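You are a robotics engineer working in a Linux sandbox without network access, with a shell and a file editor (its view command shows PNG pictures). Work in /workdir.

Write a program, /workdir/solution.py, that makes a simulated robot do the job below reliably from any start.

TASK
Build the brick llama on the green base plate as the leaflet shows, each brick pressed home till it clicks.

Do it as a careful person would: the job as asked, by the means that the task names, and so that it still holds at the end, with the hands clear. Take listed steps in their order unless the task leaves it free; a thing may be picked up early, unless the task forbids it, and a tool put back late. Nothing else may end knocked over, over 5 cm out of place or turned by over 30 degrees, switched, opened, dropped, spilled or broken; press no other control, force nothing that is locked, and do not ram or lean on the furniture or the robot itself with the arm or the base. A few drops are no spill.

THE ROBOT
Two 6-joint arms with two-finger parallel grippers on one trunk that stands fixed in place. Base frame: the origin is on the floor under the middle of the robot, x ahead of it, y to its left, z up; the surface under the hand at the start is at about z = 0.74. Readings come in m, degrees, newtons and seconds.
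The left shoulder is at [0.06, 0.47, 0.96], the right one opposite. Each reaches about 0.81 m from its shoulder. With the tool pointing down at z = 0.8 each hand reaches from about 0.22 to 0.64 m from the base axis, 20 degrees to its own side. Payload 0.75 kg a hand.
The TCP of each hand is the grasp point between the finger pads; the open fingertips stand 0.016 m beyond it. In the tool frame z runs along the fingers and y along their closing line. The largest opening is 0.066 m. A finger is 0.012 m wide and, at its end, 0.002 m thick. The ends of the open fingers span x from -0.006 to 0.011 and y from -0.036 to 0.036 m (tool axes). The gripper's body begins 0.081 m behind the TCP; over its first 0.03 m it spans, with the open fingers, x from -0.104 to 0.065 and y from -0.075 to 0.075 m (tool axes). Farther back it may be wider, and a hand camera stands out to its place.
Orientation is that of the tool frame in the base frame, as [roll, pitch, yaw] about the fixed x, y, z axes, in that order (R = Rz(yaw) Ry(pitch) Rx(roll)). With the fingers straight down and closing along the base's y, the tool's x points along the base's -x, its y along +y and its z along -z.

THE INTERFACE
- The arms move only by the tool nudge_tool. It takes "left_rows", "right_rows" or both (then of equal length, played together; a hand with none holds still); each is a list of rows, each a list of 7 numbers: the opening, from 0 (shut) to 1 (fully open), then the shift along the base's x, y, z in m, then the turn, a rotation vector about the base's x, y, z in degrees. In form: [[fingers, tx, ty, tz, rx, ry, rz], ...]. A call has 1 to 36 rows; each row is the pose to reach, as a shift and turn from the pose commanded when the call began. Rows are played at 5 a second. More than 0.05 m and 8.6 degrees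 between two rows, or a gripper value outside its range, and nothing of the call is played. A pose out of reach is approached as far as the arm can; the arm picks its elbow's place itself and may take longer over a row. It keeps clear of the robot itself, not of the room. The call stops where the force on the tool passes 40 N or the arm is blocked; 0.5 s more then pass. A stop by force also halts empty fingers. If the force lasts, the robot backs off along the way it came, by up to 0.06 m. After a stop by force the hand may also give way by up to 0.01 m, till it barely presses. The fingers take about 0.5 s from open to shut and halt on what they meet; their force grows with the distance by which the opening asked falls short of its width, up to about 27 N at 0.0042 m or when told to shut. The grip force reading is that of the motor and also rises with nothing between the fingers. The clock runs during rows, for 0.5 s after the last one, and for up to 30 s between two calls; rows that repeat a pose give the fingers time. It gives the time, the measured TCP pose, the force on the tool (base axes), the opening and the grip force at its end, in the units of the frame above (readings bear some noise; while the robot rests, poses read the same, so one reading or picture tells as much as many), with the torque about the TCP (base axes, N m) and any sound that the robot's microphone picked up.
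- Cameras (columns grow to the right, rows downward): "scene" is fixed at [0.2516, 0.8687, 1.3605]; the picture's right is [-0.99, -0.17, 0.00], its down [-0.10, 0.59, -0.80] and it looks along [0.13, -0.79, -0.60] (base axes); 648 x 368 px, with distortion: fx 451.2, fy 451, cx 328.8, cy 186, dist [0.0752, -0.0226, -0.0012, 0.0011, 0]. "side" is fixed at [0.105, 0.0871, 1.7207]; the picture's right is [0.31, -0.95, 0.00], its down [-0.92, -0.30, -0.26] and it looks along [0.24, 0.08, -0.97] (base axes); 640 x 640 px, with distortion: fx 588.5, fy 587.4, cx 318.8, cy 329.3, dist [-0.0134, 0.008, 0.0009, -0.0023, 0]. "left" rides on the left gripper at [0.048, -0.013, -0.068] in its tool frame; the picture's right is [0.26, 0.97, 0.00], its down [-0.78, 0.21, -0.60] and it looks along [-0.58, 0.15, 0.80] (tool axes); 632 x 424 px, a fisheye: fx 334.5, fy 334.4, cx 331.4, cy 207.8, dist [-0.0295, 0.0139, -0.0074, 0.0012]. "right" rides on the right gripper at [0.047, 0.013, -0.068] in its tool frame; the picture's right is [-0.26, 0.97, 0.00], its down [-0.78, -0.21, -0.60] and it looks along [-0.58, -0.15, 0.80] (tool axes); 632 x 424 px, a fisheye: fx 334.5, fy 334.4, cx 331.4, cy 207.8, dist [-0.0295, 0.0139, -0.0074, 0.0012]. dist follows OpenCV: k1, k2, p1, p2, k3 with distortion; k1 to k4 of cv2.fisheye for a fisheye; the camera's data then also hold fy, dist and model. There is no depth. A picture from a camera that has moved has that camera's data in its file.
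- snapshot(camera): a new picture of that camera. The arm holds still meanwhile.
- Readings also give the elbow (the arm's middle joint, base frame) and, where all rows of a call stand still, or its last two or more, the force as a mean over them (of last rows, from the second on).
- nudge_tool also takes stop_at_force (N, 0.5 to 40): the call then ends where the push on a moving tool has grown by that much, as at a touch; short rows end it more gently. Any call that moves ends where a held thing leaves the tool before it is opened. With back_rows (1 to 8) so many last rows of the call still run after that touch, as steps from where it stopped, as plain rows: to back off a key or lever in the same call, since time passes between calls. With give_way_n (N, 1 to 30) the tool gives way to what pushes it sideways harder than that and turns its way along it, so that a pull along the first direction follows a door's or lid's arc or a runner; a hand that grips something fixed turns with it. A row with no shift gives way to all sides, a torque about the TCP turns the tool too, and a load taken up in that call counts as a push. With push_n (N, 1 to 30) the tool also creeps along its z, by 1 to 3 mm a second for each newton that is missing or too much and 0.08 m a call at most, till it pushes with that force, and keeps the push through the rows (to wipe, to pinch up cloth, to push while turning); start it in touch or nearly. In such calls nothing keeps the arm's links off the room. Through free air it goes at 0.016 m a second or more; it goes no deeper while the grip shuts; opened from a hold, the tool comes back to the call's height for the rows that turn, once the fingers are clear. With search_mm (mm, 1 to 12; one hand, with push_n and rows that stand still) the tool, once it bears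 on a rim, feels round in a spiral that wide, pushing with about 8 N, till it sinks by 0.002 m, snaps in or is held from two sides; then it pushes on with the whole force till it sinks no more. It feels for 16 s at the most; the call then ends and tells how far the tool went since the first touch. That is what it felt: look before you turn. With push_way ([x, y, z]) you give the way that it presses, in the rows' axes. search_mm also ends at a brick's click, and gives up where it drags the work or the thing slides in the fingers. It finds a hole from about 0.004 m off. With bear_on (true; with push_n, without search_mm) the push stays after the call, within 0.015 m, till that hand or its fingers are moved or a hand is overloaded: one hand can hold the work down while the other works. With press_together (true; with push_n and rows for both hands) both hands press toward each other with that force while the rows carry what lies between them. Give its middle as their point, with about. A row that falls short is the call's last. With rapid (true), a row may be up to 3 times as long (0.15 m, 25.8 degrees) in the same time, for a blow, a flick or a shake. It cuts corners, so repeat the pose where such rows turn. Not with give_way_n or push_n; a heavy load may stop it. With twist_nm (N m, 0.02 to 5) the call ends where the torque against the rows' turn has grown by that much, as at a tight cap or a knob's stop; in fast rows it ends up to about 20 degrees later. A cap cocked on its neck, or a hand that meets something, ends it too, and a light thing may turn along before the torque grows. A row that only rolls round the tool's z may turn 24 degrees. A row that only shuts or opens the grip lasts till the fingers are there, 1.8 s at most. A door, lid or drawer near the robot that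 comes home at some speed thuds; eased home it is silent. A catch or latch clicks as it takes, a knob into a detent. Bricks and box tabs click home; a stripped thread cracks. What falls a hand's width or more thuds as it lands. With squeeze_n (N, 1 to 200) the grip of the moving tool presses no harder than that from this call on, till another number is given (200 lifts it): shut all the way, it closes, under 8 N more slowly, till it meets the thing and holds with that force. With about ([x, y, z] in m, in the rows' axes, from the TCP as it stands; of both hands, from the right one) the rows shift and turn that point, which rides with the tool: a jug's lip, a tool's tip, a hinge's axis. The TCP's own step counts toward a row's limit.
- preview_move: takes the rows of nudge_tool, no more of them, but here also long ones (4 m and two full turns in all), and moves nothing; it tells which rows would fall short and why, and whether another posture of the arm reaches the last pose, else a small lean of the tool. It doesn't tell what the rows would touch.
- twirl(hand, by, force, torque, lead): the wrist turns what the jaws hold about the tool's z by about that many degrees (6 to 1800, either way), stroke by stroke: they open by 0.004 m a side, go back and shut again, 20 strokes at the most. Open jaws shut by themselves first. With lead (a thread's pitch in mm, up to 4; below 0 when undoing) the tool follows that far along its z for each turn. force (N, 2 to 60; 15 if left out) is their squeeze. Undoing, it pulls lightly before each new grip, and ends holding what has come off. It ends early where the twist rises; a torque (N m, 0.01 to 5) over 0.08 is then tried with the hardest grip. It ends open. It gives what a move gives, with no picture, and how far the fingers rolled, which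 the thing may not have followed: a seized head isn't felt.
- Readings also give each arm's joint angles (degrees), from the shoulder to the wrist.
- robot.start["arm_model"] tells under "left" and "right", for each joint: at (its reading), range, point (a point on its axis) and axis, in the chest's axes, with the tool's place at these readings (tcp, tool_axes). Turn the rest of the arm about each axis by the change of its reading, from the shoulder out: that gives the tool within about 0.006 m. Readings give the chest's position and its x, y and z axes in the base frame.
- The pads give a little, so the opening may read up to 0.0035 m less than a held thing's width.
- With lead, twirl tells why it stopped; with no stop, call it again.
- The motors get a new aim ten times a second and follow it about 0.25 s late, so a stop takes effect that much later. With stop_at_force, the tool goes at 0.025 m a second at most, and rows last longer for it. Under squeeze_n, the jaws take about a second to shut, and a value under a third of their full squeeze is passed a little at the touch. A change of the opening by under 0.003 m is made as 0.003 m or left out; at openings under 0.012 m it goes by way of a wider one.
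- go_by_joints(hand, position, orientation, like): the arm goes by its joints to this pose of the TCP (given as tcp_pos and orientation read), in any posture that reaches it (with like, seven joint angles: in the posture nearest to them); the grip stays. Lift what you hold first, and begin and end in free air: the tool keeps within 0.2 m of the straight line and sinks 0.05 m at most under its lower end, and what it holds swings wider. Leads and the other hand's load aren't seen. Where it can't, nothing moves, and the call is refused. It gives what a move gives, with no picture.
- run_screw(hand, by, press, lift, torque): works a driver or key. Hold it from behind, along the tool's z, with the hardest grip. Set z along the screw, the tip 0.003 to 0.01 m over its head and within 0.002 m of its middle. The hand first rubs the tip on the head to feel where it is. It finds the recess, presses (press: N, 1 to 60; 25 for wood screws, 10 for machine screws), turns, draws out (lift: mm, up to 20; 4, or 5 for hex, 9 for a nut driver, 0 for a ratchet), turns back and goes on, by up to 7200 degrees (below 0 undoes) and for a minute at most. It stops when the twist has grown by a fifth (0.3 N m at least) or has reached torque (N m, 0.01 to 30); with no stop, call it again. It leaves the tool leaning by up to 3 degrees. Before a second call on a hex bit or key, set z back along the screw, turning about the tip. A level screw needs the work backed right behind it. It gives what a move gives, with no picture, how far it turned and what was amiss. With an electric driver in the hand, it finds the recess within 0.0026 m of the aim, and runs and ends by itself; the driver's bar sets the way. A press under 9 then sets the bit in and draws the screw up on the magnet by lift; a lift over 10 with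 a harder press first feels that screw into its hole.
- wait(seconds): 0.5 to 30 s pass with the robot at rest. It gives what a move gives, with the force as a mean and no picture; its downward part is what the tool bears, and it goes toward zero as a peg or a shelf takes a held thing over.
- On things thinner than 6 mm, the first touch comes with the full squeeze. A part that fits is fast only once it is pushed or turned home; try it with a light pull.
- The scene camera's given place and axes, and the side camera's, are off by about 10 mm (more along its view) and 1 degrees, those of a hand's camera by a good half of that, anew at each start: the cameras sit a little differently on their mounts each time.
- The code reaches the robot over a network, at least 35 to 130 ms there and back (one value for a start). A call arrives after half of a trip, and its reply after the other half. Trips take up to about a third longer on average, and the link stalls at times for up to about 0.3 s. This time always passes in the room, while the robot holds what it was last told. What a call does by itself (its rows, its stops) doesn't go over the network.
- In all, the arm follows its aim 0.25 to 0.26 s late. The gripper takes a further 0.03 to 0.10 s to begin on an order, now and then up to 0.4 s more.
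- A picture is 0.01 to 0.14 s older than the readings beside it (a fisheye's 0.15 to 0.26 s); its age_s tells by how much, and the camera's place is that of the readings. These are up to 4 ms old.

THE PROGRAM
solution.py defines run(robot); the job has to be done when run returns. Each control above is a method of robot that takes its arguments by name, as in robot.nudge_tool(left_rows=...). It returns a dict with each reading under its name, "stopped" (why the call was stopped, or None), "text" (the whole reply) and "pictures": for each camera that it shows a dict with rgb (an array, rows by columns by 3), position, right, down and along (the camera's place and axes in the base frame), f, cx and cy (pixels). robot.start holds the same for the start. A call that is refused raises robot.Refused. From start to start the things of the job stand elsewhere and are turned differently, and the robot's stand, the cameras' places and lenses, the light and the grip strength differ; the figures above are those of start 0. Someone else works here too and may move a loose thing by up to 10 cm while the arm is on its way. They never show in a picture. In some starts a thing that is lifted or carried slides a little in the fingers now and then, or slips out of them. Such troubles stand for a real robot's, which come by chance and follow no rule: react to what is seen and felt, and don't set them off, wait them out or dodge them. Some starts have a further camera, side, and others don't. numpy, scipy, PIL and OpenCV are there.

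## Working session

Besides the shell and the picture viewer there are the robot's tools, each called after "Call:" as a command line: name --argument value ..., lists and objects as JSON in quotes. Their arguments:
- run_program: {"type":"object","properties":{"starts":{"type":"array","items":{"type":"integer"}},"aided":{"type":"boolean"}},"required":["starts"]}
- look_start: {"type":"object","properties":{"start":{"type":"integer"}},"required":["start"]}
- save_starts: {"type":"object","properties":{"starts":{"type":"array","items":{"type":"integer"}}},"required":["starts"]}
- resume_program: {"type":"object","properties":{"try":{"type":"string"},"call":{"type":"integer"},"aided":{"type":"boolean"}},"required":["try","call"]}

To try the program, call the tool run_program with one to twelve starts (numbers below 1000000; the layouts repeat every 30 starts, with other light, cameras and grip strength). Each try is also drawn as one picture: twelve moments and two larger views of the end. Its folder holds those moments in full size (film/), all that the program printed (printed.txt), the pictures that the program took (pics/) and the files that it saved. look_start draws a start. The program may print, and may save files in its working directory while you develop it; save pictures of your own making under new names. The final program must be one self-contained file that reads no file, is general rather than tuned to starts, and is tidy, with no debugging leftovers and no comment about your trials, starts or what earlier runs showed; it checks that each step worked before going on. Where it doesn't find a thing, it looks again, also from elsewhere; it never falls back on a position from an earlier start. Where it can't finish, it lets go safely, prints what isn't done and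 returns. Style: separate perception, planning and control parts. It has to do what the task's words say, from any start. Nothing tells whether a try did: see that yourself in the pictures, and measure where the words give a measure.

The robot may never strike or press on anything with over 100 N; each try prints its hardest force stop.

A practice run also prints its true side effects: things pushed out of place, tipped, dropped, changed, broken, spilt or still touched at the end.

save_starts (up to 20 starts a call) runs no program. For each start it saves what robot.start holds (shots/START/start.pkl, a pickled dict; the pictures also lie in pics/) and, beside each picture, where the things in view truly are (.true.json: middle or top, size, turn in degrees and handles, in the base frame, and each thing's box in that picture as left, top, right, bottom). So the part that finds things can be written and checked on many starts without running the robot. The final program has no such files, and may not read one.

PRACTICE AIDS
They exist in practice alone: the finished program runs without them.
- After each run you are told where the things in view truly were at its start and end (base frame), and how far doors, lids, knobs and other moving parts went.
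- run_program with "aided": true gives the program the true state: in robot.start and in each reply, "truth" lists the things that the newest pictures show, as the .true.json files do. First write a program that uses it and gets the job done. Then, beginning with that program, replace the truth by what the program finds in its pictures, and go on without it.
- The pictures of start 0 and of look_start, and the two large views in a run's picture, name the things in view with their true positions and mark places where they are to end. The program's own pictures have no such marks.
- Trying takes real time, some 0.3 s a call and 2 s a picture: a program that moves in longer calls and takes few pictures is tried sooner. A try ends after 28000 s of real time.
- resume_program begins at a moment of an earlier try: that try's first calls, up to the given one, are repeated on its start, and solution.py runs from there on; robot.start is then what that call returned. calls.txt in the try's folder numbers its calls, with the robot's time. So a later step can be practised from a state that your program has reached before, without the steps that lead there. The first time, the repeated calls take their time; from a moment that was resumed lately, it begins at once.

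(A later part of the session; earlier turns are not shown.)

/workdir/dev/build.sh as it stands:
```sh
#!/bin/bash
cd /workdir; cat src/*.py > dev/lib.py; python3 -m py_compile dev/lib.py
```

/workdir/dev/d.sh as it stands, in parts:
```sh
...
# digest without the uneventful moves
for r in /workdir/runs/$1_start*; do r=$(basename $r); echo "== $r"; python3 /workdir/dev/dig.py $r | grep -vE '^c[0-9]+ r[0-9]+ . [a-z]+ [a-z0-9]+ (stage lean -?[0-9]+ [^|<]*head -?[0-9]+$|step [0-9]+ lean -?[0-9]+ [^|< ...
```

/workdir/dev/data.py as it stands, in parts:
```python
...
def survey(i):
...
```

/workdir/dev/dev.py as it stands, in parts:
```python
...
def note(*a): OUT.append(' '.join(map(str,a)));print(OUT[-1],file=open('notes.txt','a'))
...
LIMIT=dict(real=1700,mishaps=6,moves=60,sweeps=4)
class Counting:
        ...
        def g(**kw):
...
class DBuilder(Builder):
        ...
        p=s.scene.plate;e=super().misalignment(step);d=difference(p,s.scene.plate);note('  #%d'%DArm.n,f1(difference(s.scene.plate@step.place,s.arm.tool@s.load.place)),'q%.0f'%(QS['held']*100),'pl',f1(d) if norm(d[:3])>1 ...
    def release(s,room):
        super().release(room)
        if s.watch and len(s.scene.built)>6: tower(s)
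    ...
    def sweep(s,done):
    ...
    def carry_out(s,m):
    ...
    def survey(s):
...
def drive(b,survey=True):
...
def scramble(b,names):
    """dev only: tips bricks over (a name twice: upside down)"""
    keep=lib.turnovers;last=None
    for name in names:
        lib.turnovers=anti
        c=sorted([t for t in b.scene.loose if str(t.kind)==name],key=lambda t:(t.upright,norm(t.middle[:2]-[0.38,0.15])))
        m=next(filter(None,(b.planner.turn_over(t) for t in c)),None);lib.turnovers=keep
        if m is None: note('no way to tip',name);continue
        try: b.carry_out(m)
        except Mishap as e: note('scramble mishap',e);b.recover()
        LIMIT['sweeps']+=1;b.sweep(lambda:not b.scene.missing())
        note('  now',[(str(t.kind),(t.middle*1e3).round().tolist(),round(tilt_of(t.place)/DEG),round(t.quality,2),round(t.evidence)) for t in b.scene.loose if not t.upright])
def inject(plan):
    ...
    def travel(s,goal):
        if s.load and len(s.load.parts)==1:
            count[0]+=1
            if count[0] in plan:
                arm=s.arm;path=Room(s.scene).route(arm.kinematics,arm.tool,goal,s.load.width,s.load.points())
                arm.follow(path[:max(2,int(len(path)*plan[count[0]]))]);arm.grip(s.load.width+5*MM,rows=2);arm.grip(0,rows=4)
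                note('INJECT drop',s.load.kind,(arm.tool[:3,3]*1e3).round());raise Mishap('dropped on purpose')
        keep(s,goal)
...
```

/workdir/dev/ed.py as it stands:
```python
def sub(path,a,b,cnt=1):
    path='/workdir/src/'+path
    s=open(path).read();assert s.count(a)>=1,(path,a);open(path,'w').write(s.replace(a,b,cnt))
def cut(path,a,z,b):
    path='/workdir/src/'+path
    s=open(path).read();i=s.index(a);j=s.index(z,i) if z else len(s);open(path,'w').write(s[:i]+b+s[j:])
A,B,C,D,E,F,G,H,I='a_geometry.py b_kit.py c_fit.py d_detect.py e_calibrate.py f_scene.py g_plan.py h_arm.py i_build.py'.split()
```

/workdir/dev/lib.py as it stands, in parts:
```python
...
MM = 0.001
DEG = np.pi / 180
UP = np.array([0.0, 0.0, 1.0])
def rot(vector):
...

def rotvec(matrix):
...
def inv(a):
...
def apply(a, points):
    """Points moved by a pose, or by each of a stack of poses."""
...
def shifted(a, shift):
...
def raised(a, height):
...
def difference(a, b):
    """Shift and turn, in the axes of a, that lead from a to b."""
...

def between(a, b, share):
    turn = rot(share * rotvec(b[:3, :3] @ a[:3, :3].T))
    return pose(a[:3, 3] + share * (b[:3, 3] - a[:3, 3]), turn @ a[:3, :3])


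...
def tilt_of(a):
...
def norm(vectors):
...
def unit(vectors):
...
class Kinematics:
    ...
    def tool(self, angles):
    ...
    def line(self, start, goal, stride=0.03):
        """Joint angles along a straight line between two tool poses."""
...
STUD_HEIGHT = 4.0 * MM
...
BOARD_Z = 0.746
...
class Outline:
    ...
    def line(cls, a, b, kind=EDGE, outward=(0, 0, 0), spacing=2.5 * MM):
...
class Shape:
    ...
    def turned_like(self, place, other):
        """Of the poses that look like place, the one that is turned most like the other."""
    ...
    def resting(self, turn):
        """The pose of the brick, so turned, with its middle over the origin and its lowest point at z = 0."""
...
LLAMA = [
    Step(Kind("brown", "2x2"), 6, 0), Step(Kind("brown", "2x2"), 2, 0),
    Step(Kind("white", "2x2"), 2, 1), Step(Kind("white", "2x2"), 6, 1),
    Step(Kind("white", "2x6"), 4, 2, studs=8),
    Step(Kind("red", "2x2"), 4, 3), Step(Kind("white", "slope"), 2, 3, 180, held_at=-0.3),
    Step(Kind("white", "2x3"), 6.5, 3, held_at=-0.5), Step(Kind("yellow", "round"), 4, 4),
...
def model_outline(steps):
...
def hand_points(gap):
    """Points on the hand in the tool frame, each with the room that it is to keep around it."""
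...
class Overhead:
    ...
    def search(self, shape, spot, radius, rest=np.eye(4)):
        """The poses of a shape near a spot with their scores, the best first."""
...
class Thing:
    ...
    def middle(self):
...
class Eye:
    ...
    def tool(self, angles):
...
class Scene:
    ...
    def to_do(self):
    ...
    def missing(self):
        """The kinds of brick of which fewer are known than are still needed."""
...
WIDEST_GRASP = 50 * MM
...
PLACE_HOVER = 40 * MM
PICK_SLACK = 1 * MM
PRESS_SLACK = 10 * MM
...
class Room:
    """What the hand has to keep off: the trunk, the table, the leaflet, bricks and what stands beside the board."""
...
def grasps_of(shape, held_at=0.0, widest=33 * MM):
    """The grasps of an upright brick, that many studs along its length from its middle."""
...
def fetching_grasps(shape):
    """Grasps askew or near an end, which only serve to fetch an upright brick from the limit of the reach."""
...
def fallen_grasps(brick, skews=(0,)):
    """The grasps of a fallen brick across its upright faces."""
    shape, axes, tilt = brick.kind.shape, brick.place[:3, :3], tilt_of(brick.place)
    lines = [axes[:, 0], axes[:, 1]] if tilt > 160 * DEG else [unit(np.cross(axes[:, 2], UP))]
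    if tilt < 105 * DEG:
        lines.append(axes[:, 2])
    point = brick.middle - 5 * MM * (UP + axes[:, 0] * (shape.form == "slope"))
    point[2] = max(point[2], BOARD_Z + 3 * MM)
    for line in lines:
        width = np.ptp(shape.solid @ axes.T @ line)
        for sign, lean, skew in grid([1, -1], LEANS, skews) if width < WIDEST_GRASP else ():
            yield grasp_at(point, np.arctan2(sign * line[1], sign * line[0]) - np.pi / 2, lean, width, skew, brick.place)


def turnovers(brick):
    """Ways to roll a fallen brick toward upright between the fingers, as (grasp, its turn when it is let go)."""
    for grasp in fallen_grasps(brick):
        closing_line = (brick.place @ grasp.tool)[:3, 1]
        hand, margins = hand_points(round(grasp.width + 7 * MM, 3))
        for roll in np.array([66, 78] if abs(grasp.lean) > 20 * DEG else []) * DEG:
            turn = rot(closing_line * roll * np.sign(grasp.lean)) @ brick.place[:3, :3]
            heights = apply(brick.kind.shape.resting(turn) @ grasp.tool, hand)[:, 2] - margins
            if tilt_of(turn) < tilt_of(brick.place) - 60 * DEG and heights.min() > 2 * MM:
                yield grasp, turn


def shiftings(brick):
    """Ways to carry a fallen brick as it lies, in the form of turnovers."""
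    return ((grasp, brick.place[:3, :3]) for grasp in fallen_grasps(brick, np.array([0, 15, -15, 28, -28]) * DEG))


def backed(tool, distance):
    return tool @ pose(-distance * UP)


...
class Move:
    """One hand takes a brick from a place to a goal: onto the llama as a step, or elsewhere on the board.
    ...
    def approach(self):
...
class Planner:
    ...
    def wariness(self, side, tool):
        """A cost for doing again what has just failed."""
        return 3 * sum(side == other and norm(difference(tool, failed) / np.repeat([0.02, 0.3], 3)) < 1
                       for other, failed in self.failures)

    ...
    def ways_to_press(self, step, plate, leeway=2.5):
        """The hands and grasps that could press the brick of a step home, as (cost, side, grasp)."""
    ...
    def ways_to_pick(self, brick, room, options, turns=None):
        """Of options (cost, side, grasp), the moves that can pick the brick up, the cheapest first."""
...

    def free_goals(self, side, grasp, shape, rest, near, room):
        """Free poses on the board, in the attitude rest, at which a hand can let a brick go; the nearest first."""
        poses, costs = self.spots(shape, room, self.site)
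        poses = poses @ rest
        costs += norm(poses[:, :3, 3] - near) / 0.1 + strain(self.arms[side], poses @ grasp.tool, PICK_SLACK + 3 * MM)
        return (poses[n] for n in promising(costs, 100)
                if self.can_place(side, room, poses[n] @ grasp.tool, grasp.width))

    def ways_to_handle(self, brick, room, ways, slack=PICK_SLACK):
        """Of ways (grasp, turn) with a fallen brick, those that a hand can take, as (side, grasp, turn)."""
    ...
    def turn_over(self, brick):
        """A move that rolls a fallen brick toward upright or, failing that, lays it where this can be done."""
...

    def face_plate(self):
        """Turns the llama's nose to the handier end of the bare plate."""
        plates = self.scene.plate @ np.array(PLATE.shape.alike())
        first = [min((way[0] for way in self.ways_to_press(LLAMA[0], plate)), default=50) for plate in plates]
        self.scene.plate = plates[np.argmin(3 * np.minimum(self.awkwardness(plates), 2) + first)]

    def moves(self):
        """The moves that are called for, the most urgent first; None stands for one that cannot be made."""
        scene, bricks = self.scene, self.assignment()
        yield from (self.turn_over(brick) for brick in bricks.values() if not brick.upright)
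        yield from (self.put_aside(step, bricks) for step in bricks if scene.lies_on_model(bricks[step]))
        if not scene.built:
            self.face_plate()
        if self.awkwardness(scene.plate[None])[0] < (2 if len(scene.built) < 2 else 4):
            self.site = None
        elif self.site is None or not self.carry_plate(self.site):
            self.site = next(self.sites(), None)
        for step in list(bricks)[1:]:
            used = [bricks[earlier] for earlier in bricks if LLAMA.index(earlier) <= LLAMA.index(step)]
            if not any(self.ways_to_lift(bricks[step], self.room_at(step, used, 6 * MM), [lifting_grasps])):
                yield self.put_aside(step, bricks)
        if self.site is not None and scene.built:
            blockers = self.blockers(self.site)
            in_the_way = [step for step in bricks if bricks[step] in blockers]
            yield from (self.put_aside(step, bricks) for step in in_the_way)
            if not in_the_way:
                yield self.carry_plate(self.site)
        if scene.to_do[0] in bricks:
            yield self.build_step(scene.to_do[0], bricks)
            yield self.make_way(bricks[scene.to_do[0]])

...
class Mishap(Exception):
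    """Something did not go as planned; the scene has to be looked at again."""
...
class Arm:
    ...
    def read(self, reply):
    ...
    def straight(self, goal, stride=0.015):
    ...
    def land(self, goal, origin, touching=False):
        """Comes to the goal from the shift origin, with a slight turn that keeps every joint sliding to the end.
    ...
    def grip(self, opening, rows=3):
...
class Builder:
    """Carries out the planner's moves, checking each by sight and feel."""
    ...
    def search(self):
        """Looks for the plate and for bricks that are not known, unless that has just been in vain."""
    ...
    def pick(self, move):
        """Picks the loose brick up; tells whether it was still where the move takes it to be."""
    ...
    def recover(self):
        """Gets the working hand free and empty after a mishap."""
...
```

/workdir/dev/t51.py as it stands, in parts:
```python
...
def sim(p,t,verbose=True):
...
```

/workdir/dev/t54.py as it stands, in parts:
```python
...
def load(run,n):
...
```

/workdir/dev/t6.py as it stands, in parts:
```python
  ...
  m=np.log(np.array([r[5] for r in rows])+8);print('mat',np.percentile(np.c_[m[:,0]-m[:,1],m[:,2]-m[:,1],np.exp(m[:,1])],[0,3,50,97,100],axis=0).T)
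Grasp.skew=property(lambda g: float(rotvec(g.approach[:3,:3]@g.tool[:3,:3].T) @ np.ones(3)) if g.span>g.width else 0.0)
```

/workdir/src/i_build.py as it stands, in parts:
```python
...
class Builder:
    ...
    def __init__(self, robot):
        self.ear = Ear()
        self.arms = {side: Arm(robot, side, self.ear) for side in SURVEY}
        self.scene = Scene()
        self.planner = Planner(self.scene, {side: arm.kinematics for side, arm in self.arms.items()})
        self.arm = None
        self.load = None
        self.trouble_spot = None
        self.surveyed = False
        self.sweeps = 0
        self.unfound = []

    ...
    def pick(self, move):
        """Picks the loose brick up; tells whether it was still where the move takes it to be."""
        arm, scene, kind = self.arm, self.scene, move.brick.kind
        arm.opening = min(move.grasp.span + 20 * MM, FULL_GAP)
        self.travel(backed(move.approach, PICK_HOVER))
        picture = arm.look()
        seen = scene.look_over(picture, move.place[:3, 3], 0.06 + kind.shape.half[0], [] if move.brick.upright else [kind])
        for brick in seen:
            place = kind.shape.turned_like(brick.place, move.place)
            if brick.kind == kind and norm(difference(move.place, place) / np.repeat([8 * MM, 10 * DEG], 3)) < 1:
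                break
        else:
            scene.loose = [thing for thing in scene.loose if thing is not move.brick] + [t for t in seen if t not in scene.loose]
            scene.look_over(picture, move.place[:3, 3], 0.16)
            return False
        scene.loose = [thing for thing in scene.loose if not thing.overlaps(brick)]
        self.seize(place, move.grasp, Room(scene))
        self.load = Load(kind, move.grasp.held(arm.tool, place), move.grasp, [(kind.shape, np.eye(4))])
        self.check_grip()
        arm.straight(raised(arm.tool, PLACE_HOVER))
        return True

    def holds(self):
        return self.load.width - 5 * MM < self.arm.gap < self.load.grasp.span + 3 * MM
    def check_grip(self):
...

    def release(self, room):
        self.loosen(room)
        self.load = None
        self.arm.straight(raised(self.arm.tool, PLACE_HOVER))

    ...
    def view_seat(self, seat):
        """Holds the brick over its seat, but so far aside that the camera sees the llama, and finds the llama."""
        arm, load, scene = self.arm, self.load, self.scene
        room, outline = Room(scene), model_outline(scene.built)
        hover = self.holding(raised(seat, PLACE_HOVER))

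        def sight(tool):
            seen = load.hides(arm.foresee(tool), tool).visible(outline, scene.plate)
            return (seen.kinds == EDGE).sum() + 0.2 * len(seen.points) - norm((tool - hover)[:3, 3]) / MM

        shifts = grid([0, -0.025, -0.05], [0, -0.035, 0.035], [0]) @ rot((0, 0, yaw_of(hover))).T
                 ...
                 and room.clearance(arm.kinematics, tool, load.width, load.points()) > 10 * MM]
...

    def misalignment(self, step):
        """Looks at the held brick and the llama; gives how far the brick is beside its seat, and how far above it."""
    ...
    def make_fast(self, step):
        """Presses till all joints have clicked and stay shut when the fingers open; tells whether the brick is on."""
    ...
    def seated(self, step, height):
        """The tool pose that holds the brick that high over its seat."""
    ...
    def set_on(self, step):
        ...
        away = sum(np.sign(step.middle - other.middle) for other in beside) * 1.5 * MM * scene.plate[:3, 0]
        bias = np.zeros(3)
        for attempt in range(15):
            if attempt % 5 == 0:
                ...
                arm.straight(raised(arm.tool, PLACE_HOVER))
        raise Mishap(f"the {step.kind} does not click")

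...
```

```bash
cd /workdir && cat > /tmp/e1.py <<'EOF'
import sys; sys.path.insert(0,'/workdir/dev')
from ed import *
sub(A,'''def between(a, b, share):''','''def near(a, b, shift, turn):
    return norm(difference(a, b) / np.repeat([shift, turn], 3)) < 1


def between(a, b, share):''')
sub(G,'''        return 3 * sum(side == other and norm(difference(tool, failed) / np.repeat([0.02, 0.3], 3)) < 1
                       for other, failed in self.failures)''','''        return 3 * sum(side == other and near(tool, failed, 0.02, 0.3) for other, failed in self.failures)''')
sub(I,"norm(difference(move.place, place) / np.repeat([8 * MM, 10 * DEG], 3)) < 1","near(move.place, place, 8 * MM, 10 * DEG)")
sub(G,"def free_goals(self, side, grasp, shape, rest, near, room)","def free_goals(self, side, grasp, shape, rest, origin, room)")
sub(G,"poses[:, :3, 3] - near)","poses[:, :3, 3] - origin)")
cut(G,'def turnovers(brick):','def shiftings(','''def turnovers(brick):
    """Ways to roll a fallen brick toward upright, as (grasp, the brick's turn when it is let go).

    The hand swings about its closing line. The long brick, which it cannot span, is tipped sideways off its flank.
    """
    shape, axes = brick.kind.shape, brick.place[:3, :3]
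    for grasp in fallen_grasps(brick):
        closing_line = (brick.place @ grasp.tool)[:3, 1]
        hand, margins = hand_points(round(grasp.width + 7 * MM, 3))
        if abs(closing_line @ axes[:, 2]) > 0.9 and 2 * shape.half[0] > WIDEST_GRASP:
            rolls = [unit(np.cross(axes[:, 2], UP)) * 49 * DEG]
        else:
            rolls = [closing_line * np.sign(grasp.lean) * roll * DEG for roll in (66, 78) if abs(grasp.lean) > 20 * DEG]
        for turn in (rot(roll) @ axes for roll in rolls):
            heights = apply(shape.resting(turn) @ grasp.tool, hand)[:, 2] - margins
            if tilt_of(turn) < tilt_of(axes) - 45 * DEG and heights.min() > 1.5 * MM:
                yield grasp, turn


''')
sub(G,'''    def face_plate(self):''','''    def press_in_place(self, step):
        """A move that presses a brick home where it has dropped onto its seat."""
        scene, seat = self.scene, self.scene.plate @ step.place
        for brick in (brick for brick in scene.loose if brick.kind == step.kind):
            place = step.kind.shape.turned_like(brick.place, seat)
            if near(place, seat, ON_SEAT, 10 * DEG):
                presses = self.ways_to_press(step, scene.plate)
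                for move in self.ways_to_pick(brick, Room(scene, [brick]), presses, [inv(brick.place) @ place]):
                    return replace(move, step=step, goal=seat)
        return None

    def face_plate(self):''')
sub(G,"PICK_SLACK = 1 * MM","ON_SEAT = 7 * MM\nPICK_SLACK = 1 * MM")
sub(G,'''        yield from (self.turn_over(brick)''','''        yield self.press_in_place(scene.to_do[0])
        yield from (self.turn_over(brick)''')
sub(I,'''        """Picks the loose brick up; tells''','''        """Takes hold of the loose brick; tells''')
sub(I,'''        self.check_grip()
        arm.straight(raised(arm.tool, PLACE_HOVER))
        return True
''','''        self.check_grip()
        if not (move.step and near(move.place, move.goal, ON_SEAT, 10 * DEG)):
            arm.straight(raised(arm.tool, PLACE_HOVER))
        return True
''')
sub(I,'''        self.load = None
        self.arm.straight(raised(self.arm.tool, PLACE_HOVER))
''','''        self.load = None
        if abs(self.arm.tool[2, 1]) > 0.5:
            self.arm.straight(backed(self.arm.tool, 30 * MM))
        self.arm.straight(raised(self.arm.tool, PLACE_HOVER))
''')
sub(I,'''    def release(self, room):
''','''    def release(self, room):
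        """Lets go and lifts the hand; a finger that lies under the brick is first drawn out."""
''')
cut(I,"        bias = np.zeros(3)\n        for attempt","        raise Mishap(f\"the {step.kind} does not click\")",'''        if near(arm.tool @ self.load.place, scene.plate @ step.place, 2 * ON_SEAT, 20 * DEG):
            aside, height = self.misalignment(step)
            if (aside < 1.5 * MM or height < 2.5 * MM) and self.make_fast(step):
                return
        bias = np.zeros(3)
        for attempt in range(15):
            if attempt % 5 == 0:
                self.view_seat(scene.plate @ step.place)
                arm.straight(shifted(self.seated(step, 30 * MM), 2 * away))
                arm.land(shifted(self.seated(step, 9 * MM), 1.5 * away), 9 * MM * UP + away)
                self.misalignment(step)
            goal = self.seated(step, 2.5 * MM)
            arm.land(shifted(goal, -bias), 9 * MM * UP + away, touching=True)
            bias += 0.4 * (arm.tool - goal)[:3, 3] * [1, 1, 0]
            aside, height = self.misalignment(step)
            if height > STUD_HEIGHT + 0.7 * MM:
                bias += 0.5 * MM * UP
            if (aside < 1 * MM or height < 2.5 * MM) and self.make_fast(step):
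                return
''')
sub(I,'''        room, outline = Room(scene), model_outline(scene.built)
''','''        if near(arm.tool @ load.place, seat, PLACE_HOVER / 2, 30 * DEG):
            arm.straight(raised(arm.tool, PLACE_HOVER))
        room, outline = Room(scene), model_outline(scene.built)
''')
EOF
python3 /tmp/e1.py && dev/build.sh && cd dev && cat > t60.py <<'EOF'
from t51 import *
from t54 import load
b=load('038_start66',152)
for t in b.scene.loose:
    if not t.upright: print(t.kind,t.middle,tilt_of(t.place)/DEG,[(round(g.lean/DEG),round(tilt_of(u)/DEG)) for g,u in turnovers(t)][:16],sim(b.planner,t))
EOF
python3 t60.py; grep -n "def recover" -A16 ../src/i_build.py
```

```text
white 2x6 [0.49 0.13 0.76] 90.30360794827014 []  STUCK(6s)
410:    def recover(self):
411-        """Gets the working hand free and empty after a mishap."""
412-        arm, scene = self.arm, self.scene
413-        if self.load and not self.holds():
414-            self.trouble_spot, self.load = arm.tool[:3, 3], None
415-        if self.load is None:
416-            arm.grip(max(arm.opening, arm.gap + 6 * MM))
417-        if Room(scene).clearance(arm.kinematics, arm.tool, arm.gap, self.load and self.load.points()) < 25 * MM:
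418-            arm.straight(raised(arm.tool, PLACE_HOVER))
419-        if self.load and len(self.load.parts) > 1:
420-            self.lower_load()
421-        elif self.load:
422-            if not scene.plate_seen:
423-                self.sweep(lambda: scene.plate_seen)
424-            self.lay_aside()
425-
426-    def inspect(self):
```

```bash
cd /workdir && cat > /tmp/e1.py <<'EOF'
import sys; sys.path.insert(0,'/workdir/dev')
from ed import *
sub(G,'''    point = brick.middle - 5 * MM * (UP + axes[:, 0] * (shape.form == "slope"))
    point[2] = max(point[2], BOARD_Z + 3 * MM)
''','''    point = apply(brick.place, shape.box.mean(0) - [5 * MM * (shape.form == "slope"), 0, 0]) - 3 * MM * UP
    point[2] = max(point[2], BOARD_Z + 3 * MM)
''')
EOF
python3 /tmp/e1.py && dev/build.sh && cd dev && python3 t60.py;  (python3 t52.py 1 100 > /tmp/o1 & python3 t52.py 2 100 > /tmp/o2; wait; cat /tmp/o1 /tmp/o2 | grep -v OK; cat /tmp/o1 /tmp/o2 | awk -F'->' '{print NF-1}' | sort | uniq -c)
```

```text
white 2x6 [0.49 0.13 0.76] 90.30360794827014 [(0, 41), (8, 41), (-8, 41), (16, 41), (-16, 41), (0, 41), (8, 41), (-8, 41), (16, 41), (-16, 41)]  l l0 s0 w23 ->[410, -30]/0(0s) OK
start57 1 brown 2x2 1 [661 -33] free 26  STUCK(0s)
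      1 0
     83 1
    113 2
      3 3
```

```bash
cd /workdir && cat >> dev/dev.py <<'EOF'
def drop_now(s):
    arm=s.arm;arm.grip(s.load.width+5*MM,rows=2);arm.grip(0,rows=4)
    note('INJECT drop',s.load.kind,(arm.tool[:3,3]*1e3).round());raise Mishap('dropped on purpose')
def inject_seat(plan):
    """dev only: lets the brick of these steps go from the hover over its seat (9: from 30 mm, 2.5: from 16 mm)"""
    def seated(s,step,height):
        k=LLAMA.index(step)
        if k in plan and abs(plan[k]*MM-height)<1e-6:
            if plan.pop(k)<5: s.arm.straight(Builder.seated(s,step,16*MM))
            drop_now(s)
        return Builder.seated(s,step,height)
    DBuilder.seated=seated;LIMIT.update(real=3000,mishaps=16,sweeps=16)
def try_move(b,m):
    try: b.carry_out(m)
    except Mishap as e: note('test mishap',e);b.recover()
    LIMIT['sweeps']+=1;b.sweep(lambda:not b.scene.missing())
def fetch_test(b,name,pred):
    p=b.planner
    for t in sorted([t for t in b.scene.loose if str(t.kind)==name and t.upright],key=lambda t:norm(t.middle[:2]-[0.42,0.1])):
        room=Room(b.scene,[t]);opts=[(0,s,g) for g in fetching_grasps(t.kind.shape) if pred(g) for s in p.arms]
        for m in p.ways_to_pick(t,room,opts):
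            for goal in p.free_goals(m.side,m.grasp,t.kind.shape,np.eye(4),t.middle,room):
                note('TEST',name);try_move(b,replace(m,goal=goal));return
    note('no way to test',name)
def tip_test(b,name,axis):
    p=b.planner;t=[t for t in b.scene.loose if str(t.kind)==name][0];sh=t.kind.shape;room=Room(b.scene,[t]);ways=[]
    for g in (fallen_grasps(t) if not t.upright else grasps_of(sh)):
        line=(t.place@g.tool)[:3,1]
        if abs(line@t.place[:3,axis])>0.9 and abs(g.lean)>28*DEG: ways.append((g,rot(line*np.sign(g.lean)*78*DEG)@t.place[:3,:3]))
    for side,g,turn in p.ways_to_handle(t,room,ways):
        for goal in p.free_goals(side,g,sh,sh.resting(turn),t.middle,room):
            note('TIP',name);try_move(b,Move(side,t,t.place,g,goal));note('  now',[(str(t.kind),(t.middle*1e3).round().tolist(),round(tilt_of(t.place)/DEG)) for t in b.scene.loose if not t.upright]);return
    note('no way to tip',name)
EOF
python3 - <<'EOF'
import re
s=open('/workdir/dev/t6.py').read()
s=s[:s.index('Grasp.skew=')]+"Grasp.skew=property(lambda g: float(norm(rotvec(g.approach[:3,:3]@g.tool[:3,:3].T))))\n"
open('/workdir/dev/t6.py','w').write(s)
s=open('/workdir/dev/dev.py').read()
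s=s.replace("    def release(s,room):","    def pick(s,m):\n        r=super().pick(m)\n        if r and m.grasp.skew>0.01: note('    gap after skew %.1f'%(s.arm.gap*1e3))\n        return r\n    def release(s,room):")
open('/workdir/dev/dev.py','w').write(s)
EOF
cat > solution.py <<'EOF'
import sys; sys.path.insert(0,'/workdir/dev')
from dev import *
def run(robot):
    b=DBuilder(robot)
    if '81' in os.getcwd():
        LIMIT.update(real=3000,mishaps=12,sweeps=8)
        b.survey();b.search()
        sk=lambda g,d: abs(g.skew/DEG-d)<1
        cross=lambda g: abs(g.tool[0,1])>0.9
        fetch_test(b,'white slope',lambda g: cross(g) and sk(g,0) and abs(g.lean)>39*DEG)
        fetch_test(b,'white slope',lambda g: cross(g) and sk(g,30) and abs(g.lean)>39*DEG)
        fetch_test(b,'white slope',lambda g: not cross(g) and sk(g,30) and abs(g.lean)>39*DEG)
        fetch_test(b,'white 2x6',lambda g: sk(g,42) and abs(g.lean)>39*DEG)
        fetch_test(b,'red 2x2',lambda g: sk(g,30) and abs(g.lean)>50*DEG)
        fetch_test(b,'white 2x2',lambda g: sk(g,0) and abs(g.lean)>50*DEG)
        fetch_test(b,'brown 1x2',lambda g: sk(g,42) and abs(g.lean)>39*DEG)
        fetch_test(b,'beige 2x3',lambda g: sk(g,42) and abs(g.lean)>39*DEG)
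        tip_test(b,'white 2x6',1);tip_test(b,'white 2x6',2)
    else:
        inject_seat({0:9,1:2.5,3:9,4:2.5,5:9,7:9,9:2.5,12:9})
    drive(b)
EOF
```

```text
(no output)
```

Call:
run_program --starts '[81,82]'

```text
start 81: the program ran to its end; ended at 1164 s after 306 calls; force stops 0; side effects: none; picture: runs/040_start81/film.png
truly, at the start (base frame, m): green base plate middle [0.424, 0.073, 0.751], turned 100.0 degrees; brown two-by-two brick middle [0.333, 0.065, 0.758], turned 52.0 degrees; brown two-by-two brick middle [0.284, -0.091, 0.758], turned 103.0 degrees; white two-by-two brick middle [0.573, 0.118, 0.758], turned 33.0 degrees; white two-by-two brick middle [0.589, -0.224, 0.758], turned -154.0 degrees; white two-by-six brick middle [0.297, 0.163, 0.758], turned -84.0 degrees; white two-by-two sloped brick middle [0.522, 0.009, 0.758], turned 74.0 degrees; red two-by-two brick middle [0.587, 0.22, 0.758], turned 88.0 degrees; white two-by-three brick middle [0.452, -0.22, 0.758], turned 142.0 degrees; yellow round brick middle [0.571, -0.111, 0.758], turned -174.0 degrees; pink two-by-two brick middle [0.579, 0.039, 0.758], turned -73.0 degrees; white two-by-two brick middle [0.469, -0.047, 0.758], turned -152.0 degrees; beige two-by-three brick middle [0.403, -0.081, 0.758], turned 39.0 degrees; white two-by-two sloped brick middle [0.505, 0.26, 0.756], turned 15.0 degrees; brown one-by-two brick middle [0.455, 0.199, 0.758], turned 35.0 degrees; tennis ball middle [0.467, 0.366, 0.778], turned 58.0 degrees
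truly, at the end (base frame, m): green base plate middle [0.425, 0.074, 0.751], turned 100.0 degrees; brown two-by-two brick middle [0.433, 0.027, 0.764], turned 10.0 degrees; brown two-by-two brick middle [0.422, 0.09, 0.764], turned 100.0 degrees; white two-by-two brick middle [0.422, 0.09, 0.783], turned 10.0 degrees; white two-by-two brick middle [0.589, -0.224, 0.758], turned -154.0 degrees; white two-by-six brick middle [0.297, 0.155, 0.758], turned 57.0 degrees; white two-by-two sloped brick middle [0.316, -0.013, 0.758], turned 61.0 degrees; red two-by-two brick middle [0.587, 0.22, 0.758], turned 88.0 degrees; white two-by-three brick middle [0.452, -0.22, 0.758], turned 142.0 degrees; yellow round brick middle [0.571, -0.111, 0.758], turned -174.0 degrees; pink two-by-two brick middle [0.579, 0.039, 0.758], turned -73.0 degrees; white two-by-two brick middle [0.433, 0.027, 0.783], turned -170.0 degrees; beige two-by-three brick middle [0.399, -0.073, 0.758], turned 61.0 degrees; white two-by-two sloped brick middle [0.513, 0.216, 0.758], turned -180.0 degrees; brown one-by-two brick middle [0.433, 0.214, 0.758], turned 2.0 degrees; tennis ball middle [0.467, 0.366, 0.778], turned 58.0 degrees
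moves 26 pics 78 pops 0 looks 23 real 1444
The run was aborted 4

start 82: the program ran to its end; ended at 706 s after 203 calls; force stops 2, the hardest at 50 N; side effects: none; picture: runs/040_start82/film.png
truly, at the start (base frame, m): green base plate middle [0.438, 0.055, 0.751], turned -91.0 degrees; brown two-by-two brick middle [0.562, 0.193, 0.758], turned -35.0 degrees; brown two-by-two brick middle [0.344, 0.044, 0.758], turned -118.0 degrees; white two-by-two brick middle [0.274, 0.033, 0.758], turned -106.0 degrees; white two-by-two brick middle [0.328, -0.022, 0.758], turned -110.0 degrees; white two-by-six brick middle [0.503, 0.248, 0.758], turned 87.0 degrees; white two-by-two sloped brick middle [0.436, 0.263, 0.758], turned -106.0 degrees; red two-by-two brick middle [0.314, 0.11, 0.758], turned -102.0 degrees; white two-by-three brick middle [0.594, 0.042, 0.758], turned -60.0 degrees; yellow round brick middle [0.552, 0.137, 0.758], turned 74.0 degrees; pink two-by-two brick middle [0.358, 0.252, 0.758], turned 1.0 degrees; white two-by-two brick middle [0.367, 0.103, 0.758], turned 30.0 degrees; beige two-by-three brick middle [0.479, -0.135, 0.758], turned -177.0 degrees; white two-by-two sloped brick middle [0.303, 0.256, 0.758], turned 45.0 degrees; brown one-by-two brick middle [0.374, 0.17, 0.758], turned 158.0 degrees; tennis ball middle [0.509, 0.389, 0.778], turned 110.0 degrees
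truly, at the end (base frame, m): green base plate middle [0.309, 0.143, 0.77], turned -64.0 degrees; brown two-by-two brick middle [0.562, 0.193, 0.758], turned -35.0 degrees; brown two-by-two brick middle [0.302, 0.16, 0.78], turned -156.0 degrees; white two-by-two brick middle [0.274, 0.032, 0.758], turned -106.0 degrees; white two-by-two brick middle [0.325, -0.022, 0.758], turned -111.0 degrees; white two-by-six brick middle [0.503, 0.248, 0.758], turned 87.0 degrees; white two-by-two sloped brick middle [0.436, 0.263, 0.758], turned -106.0 degrees; red two-by-two brick middle [0.314, 0.11, 0.758], turned -102.0 degrees; white two-by-three brick middle [0.594, 0.042, 0.758], turned -60.0 degrees; yellow round brick middle [0.552, 0.137, 0.758], turned 74.0 degrees; pink two-by-two brick middle [0.358, 0.252, 0.758], turned 1.0 degrees; white two-by-two brick middle [0.367, 0.103, 0.758], turned 30.0 degrees; beige two-by-three brick middle [0.479, -0.135, 0.758], turned -177.0 degrees; white two-by-two sloped brick middle [0.303, 0.256, 0.758], turned 45.0 degrees; brown one-by-two brick middle [0.374, 0.17, 0.758], turned 158.0 degrees; folded teal t-shirt middle [0.455, -0.34, 0.771], turned -89.0 degrees
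moves 2 pics 71 pops 1 looks 51 real 1011
Mishap: dropped on purpose.
Mishap: the plate is not where it was.
Mishap: the left arm did not get there: stopped in row 12 (left hand): the force on the tool passed its limit at 40 N (the reading
Mishap: the left arm did not get there: stopped in row 12 (left hand): the force on the tool passed its limit at 50 N (the reading
Mishap: the plate is not to be seen.
Mishap: the plate is not to be seen.
DONE 0
```

```bash
cd /workdir; grep -v "^  #\|press\|^cal" runs/040_start81/notes.txt | cut -c1-130 | awk '!/look #/ || NR>0' | grep -v "look #" | head -90; echo; grep -v "look #" runs/040_start82/notes.txt | cut -c1-170 | head -30
```

```text
misfit 1.38 leaflet 0.668 missing [] n 14 plate (array([429.86,  69.2 , 745.78]), np.float64(99.05913435014975))
TEST white slope
c32 t102 r168 left white slope stage lean 40 skew 0 [523.   5.] -> [530. -15.] head -60
    held #2 q0.40 moved 0.1 -2.8 -0.3 0.2 1.4 0.4
sweep c43 missing [] True
TEST white slope
c45 t166 r226 left white slope stage lean -40 skew 30 [514. 253.] -> [530. 210.] head -180
    gap after skew 31.0
    held #5 q0.58 moved 0.3 7.5 1.0 -0.4 2.2 0.2
sweep c56 missing [] True
TEST white slope
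c59 t208 r268 left white slope stage lean 40 skew 30 [538. 208.] -> [530. 210.] head 0
    gap after skew 31.1
    held #8 q0.34 moved 6.4 0.7 0.8 1.3 0.1 1.9
sweep c69 missing [] True
TEST white 2x6
c71 t243 r308 left white 2x6 stage lean -40 skew 42 [305. 161.] -> [305. 180.] head -90
    gap after skew 30.6
sweep c81 missing [] True
no way to test red 2x2
TEST white 2x2
c83 t284 r344 right white 2x2 stage lean 52 skew 0 [473. -51.] -> [ 485. -120.] head 30
    held #14 q0.58 moved -2.8 -0.2 -1.9 -0.5 -7.1 -0.1
sweep c95 missing [] True
TEST brown 1x2
c97 t333 r399 left brown 1x2 stage lean 40 skew 42 [465. 195.] -> [440. 210.] head 0
    gap after skew 14.6
    held #17 q0.59 moved -1.8 -0.2 1.4 -0.5 -0.1 -0.3
sweep c108 missing [] True
TEST beige 2x3
c110 t373 r437 right beige 2x3 stage lean -40 skew 42 [406. -85.] -> [395. -90.] head -120
    gap after skew 31.0
    held #20 q0.28 moved 1.8 0.2 2.3 -1.1 -0.7 -1.0
sweep c121 missing [] True
TIP white 2x6
c123 t411 r476 left white 2x6 stage lean -30 skew 0 [305. 194.] -> [311. 180.] head -179
sweep c134 missing ['white 2x6'] True
  now [('white 2x6', [391.0, 181.0, 760.0], 179)]
no way to tip white 2x6
c137 t458 r531 left white 2x6 stage lean -24 skew 0 [391. 181.] -> [340. 188.] head -120
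sweep c147 missing ['white 2x6'] True
c149 t509 r583 left white 2x6 stage lean -24 skew 0 [307. 136.] -> [330. 187.] head 59
sweep c159 missing ['white 2x6'] True
c165 t589 r693 right white slope stage lean 24 skew 0 [532. -18.] -> [320. -15.] head 60
    held #34 q0.61 moved 2.0 -0.0 0.7 -0.3 -0.7 -0.2
c176 t628 r721 left brown 2x2 step 0 lean 8 skew 0 [287. -93.] -> [427.  85.] head -81
    held #36 q0.62 moved -2.1 -0.3 0.5 -0.3 0.9 0.1
c195 t667 r755 left brown 2x2 step 1 lean 8 skew 0 [340.  62.] -> [438.  23.] head -81
c213 t698 r792 right white 2x2 step 2 lean -16 skew 0 [ 486. -118.] -> [439.  23.] head -171
c234 t740 r838 left white 2x2 step 3 lean 16 skew 0 [579. 112.] -> [429.  86.] head -81
c253 t780 r882 left white 2x6 step 4 lean 8 skew 0 [363. 244.] -> [434.  55.] head -81
sweep c255 missing ['white 2x6'] True
c257 t798 r915 left white 2x6 stage lean 16 skew 0 [354. 248.] -> [335. 180.] head 60
c259 t816 r936 left white 2x6 step 4 lean 0 skew 0 [352. 238.] -> [434.  55.] head -81
sweep c261 missing ['white 2x6'] True
c265 t870 r1008 left white 2x6 step 4 lean 0 skew 0 [358. 243.] -> [434.  55.] head -81
sweep c267 missing ['white 2x6'] True
c273 t918 r1081 left white 2x6 step 4 lean 8 skew 0 [363. 244.] -> [434.  55.] head -81
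sweep c275 missing ['white 2x6'] True
c277 t960 r1123 left white 2x6 stage lean -24 skew 0 [358. 218.] -> [321. 182.] head -124
c280 t979 r1151 left white 2x6 stage lean -24 skew 0 [330. 232.] -> [321. 182.] head -124
c282 t999 r1177 left white 2x6 stage lean 24 skew 0 [358. 218.] -> [339. 182.] head 26
sweep c284 missing ['white 2x6'] True
c286 t1032 r1241 left white 2x6 step 4 lean 0 skew 0 [359. 244.] -> [434.  55.] head -81
sweep c288 missing ['white 2x6'] True
c294 t1104 r1360 left white 2x6 stage lean 0 skew 0 [275. 184.] -> [305. 130.] head 179
c296 t1127 r1391 left white 2x6 stage lean -24 skew 0 [357. 245.] -> [340. 203.] head -124
sweep c306 missing ['white 2x6'] True
The run was aborted 4

cal [-0.85 -0.34  0.25  3.33  0.16 -0.69]   0.05   0.82   0.97  -0.26   0.38   0.23
cal [ 0.86  0.13  0.06 -1.16  1.2   0.95]   0.25   0.20   0.58  -0.35  -0.21  -0.20
misfit 1.18 leaflet 0.656 missing [] n 14 plate (array([436.44,  57.68, 745.89]), np.float64(89.1073842642112))
c32 t102 r190 left brown 2x2 step 0 lean 0 skew 0 [342.  46.] -> [437.  74.] head -91
INJECT drop brown 2x2 [436.  71. 804.]
Mishap: dropped on purpose.
sweep c43 missing ['brown 2x2'] True
c45 t161 r240 left brown 2x2 step 0 lean 0 skew 0 [436.  74.] -> [437.  74.] head -91
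  #5 0.1 0.0 3.7 -1.0 -0.5 -0.0 q63 pl 
    press 18 [ 1.5 -0.6 14.6] gap 0.0304
  #6 0.1 -0.0 0.7 -1.0 -0.4 0.0 q62 pl 
    press 23 [ 1.8 -1.4 21.1] gap 0.0304
  #7 0.1 -0.0 0.6 -0.8 0.1 0.1 q61 pl 
    press 28 [-3.   2.6 25. ] gap 0.0304
  #8 0.0 -0.1 0.2 -0.4 0.2 0.1 q62 pl 
    press 33 [ 2.3 -2.5 31.7] gap 0.0304
  #9 0.0 -0.1 0.3 -0.4 0.2 0.2 q61 pl 
    press 18 [-0.6  0.2 18.2] gap 0.0304
  #10 0.0 -0.1 0.3 -0.2 0.4 0.1 q62 pl 
    press 23 [ 3.  -2.5 25.2] gap 0.0304
  #11 0.0 -0.1 0.3 -0.3 0.3 0.1 q62 pl 
    press 28 [-2.8  5.5 25.2] gap 0.0304
  #12 0.0 -0.1 0.2 -0.3 0.2 0.1 q62 pl 
    press 33 [ 2.7 -3.3 33.3] gap 0.0304
  #13 0.0 -0.1 0.2 -0.3 0.3 0.1 q62 pl 
    press 18 [ 0.   0.1 16.5] gap 0.0304
  #14 0.0 -0.1 0.3 -0.4 0.3 0.1 q63 pl 
    press 23 [ 2.  -2.1 24.3] gap 0.0304
  #15 0.0 -0.1 0.2 -0.4 0.2 0.2 q62 pl 
    press 28 [-3.8  3.7 24.4] gap 0.0304
```

```bash
cd /workdir && wc -l src/*.py && ls runs | tail -8
```

```text
   209 src/a_geometry.py
   249 src/b_kit.py
   258 src/c_fit.py
   230 src/d_detect.py
    92 src/e_calibrate.py
   161 src/f_scene.py
   493 src/g_plan.py
   167 src/h_arm.py
   479 src/i_build.py
  2338 total
039_start70
039_start72
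039_start74
039_start75
039_start77
039_start78
040_start81
040_start82
```

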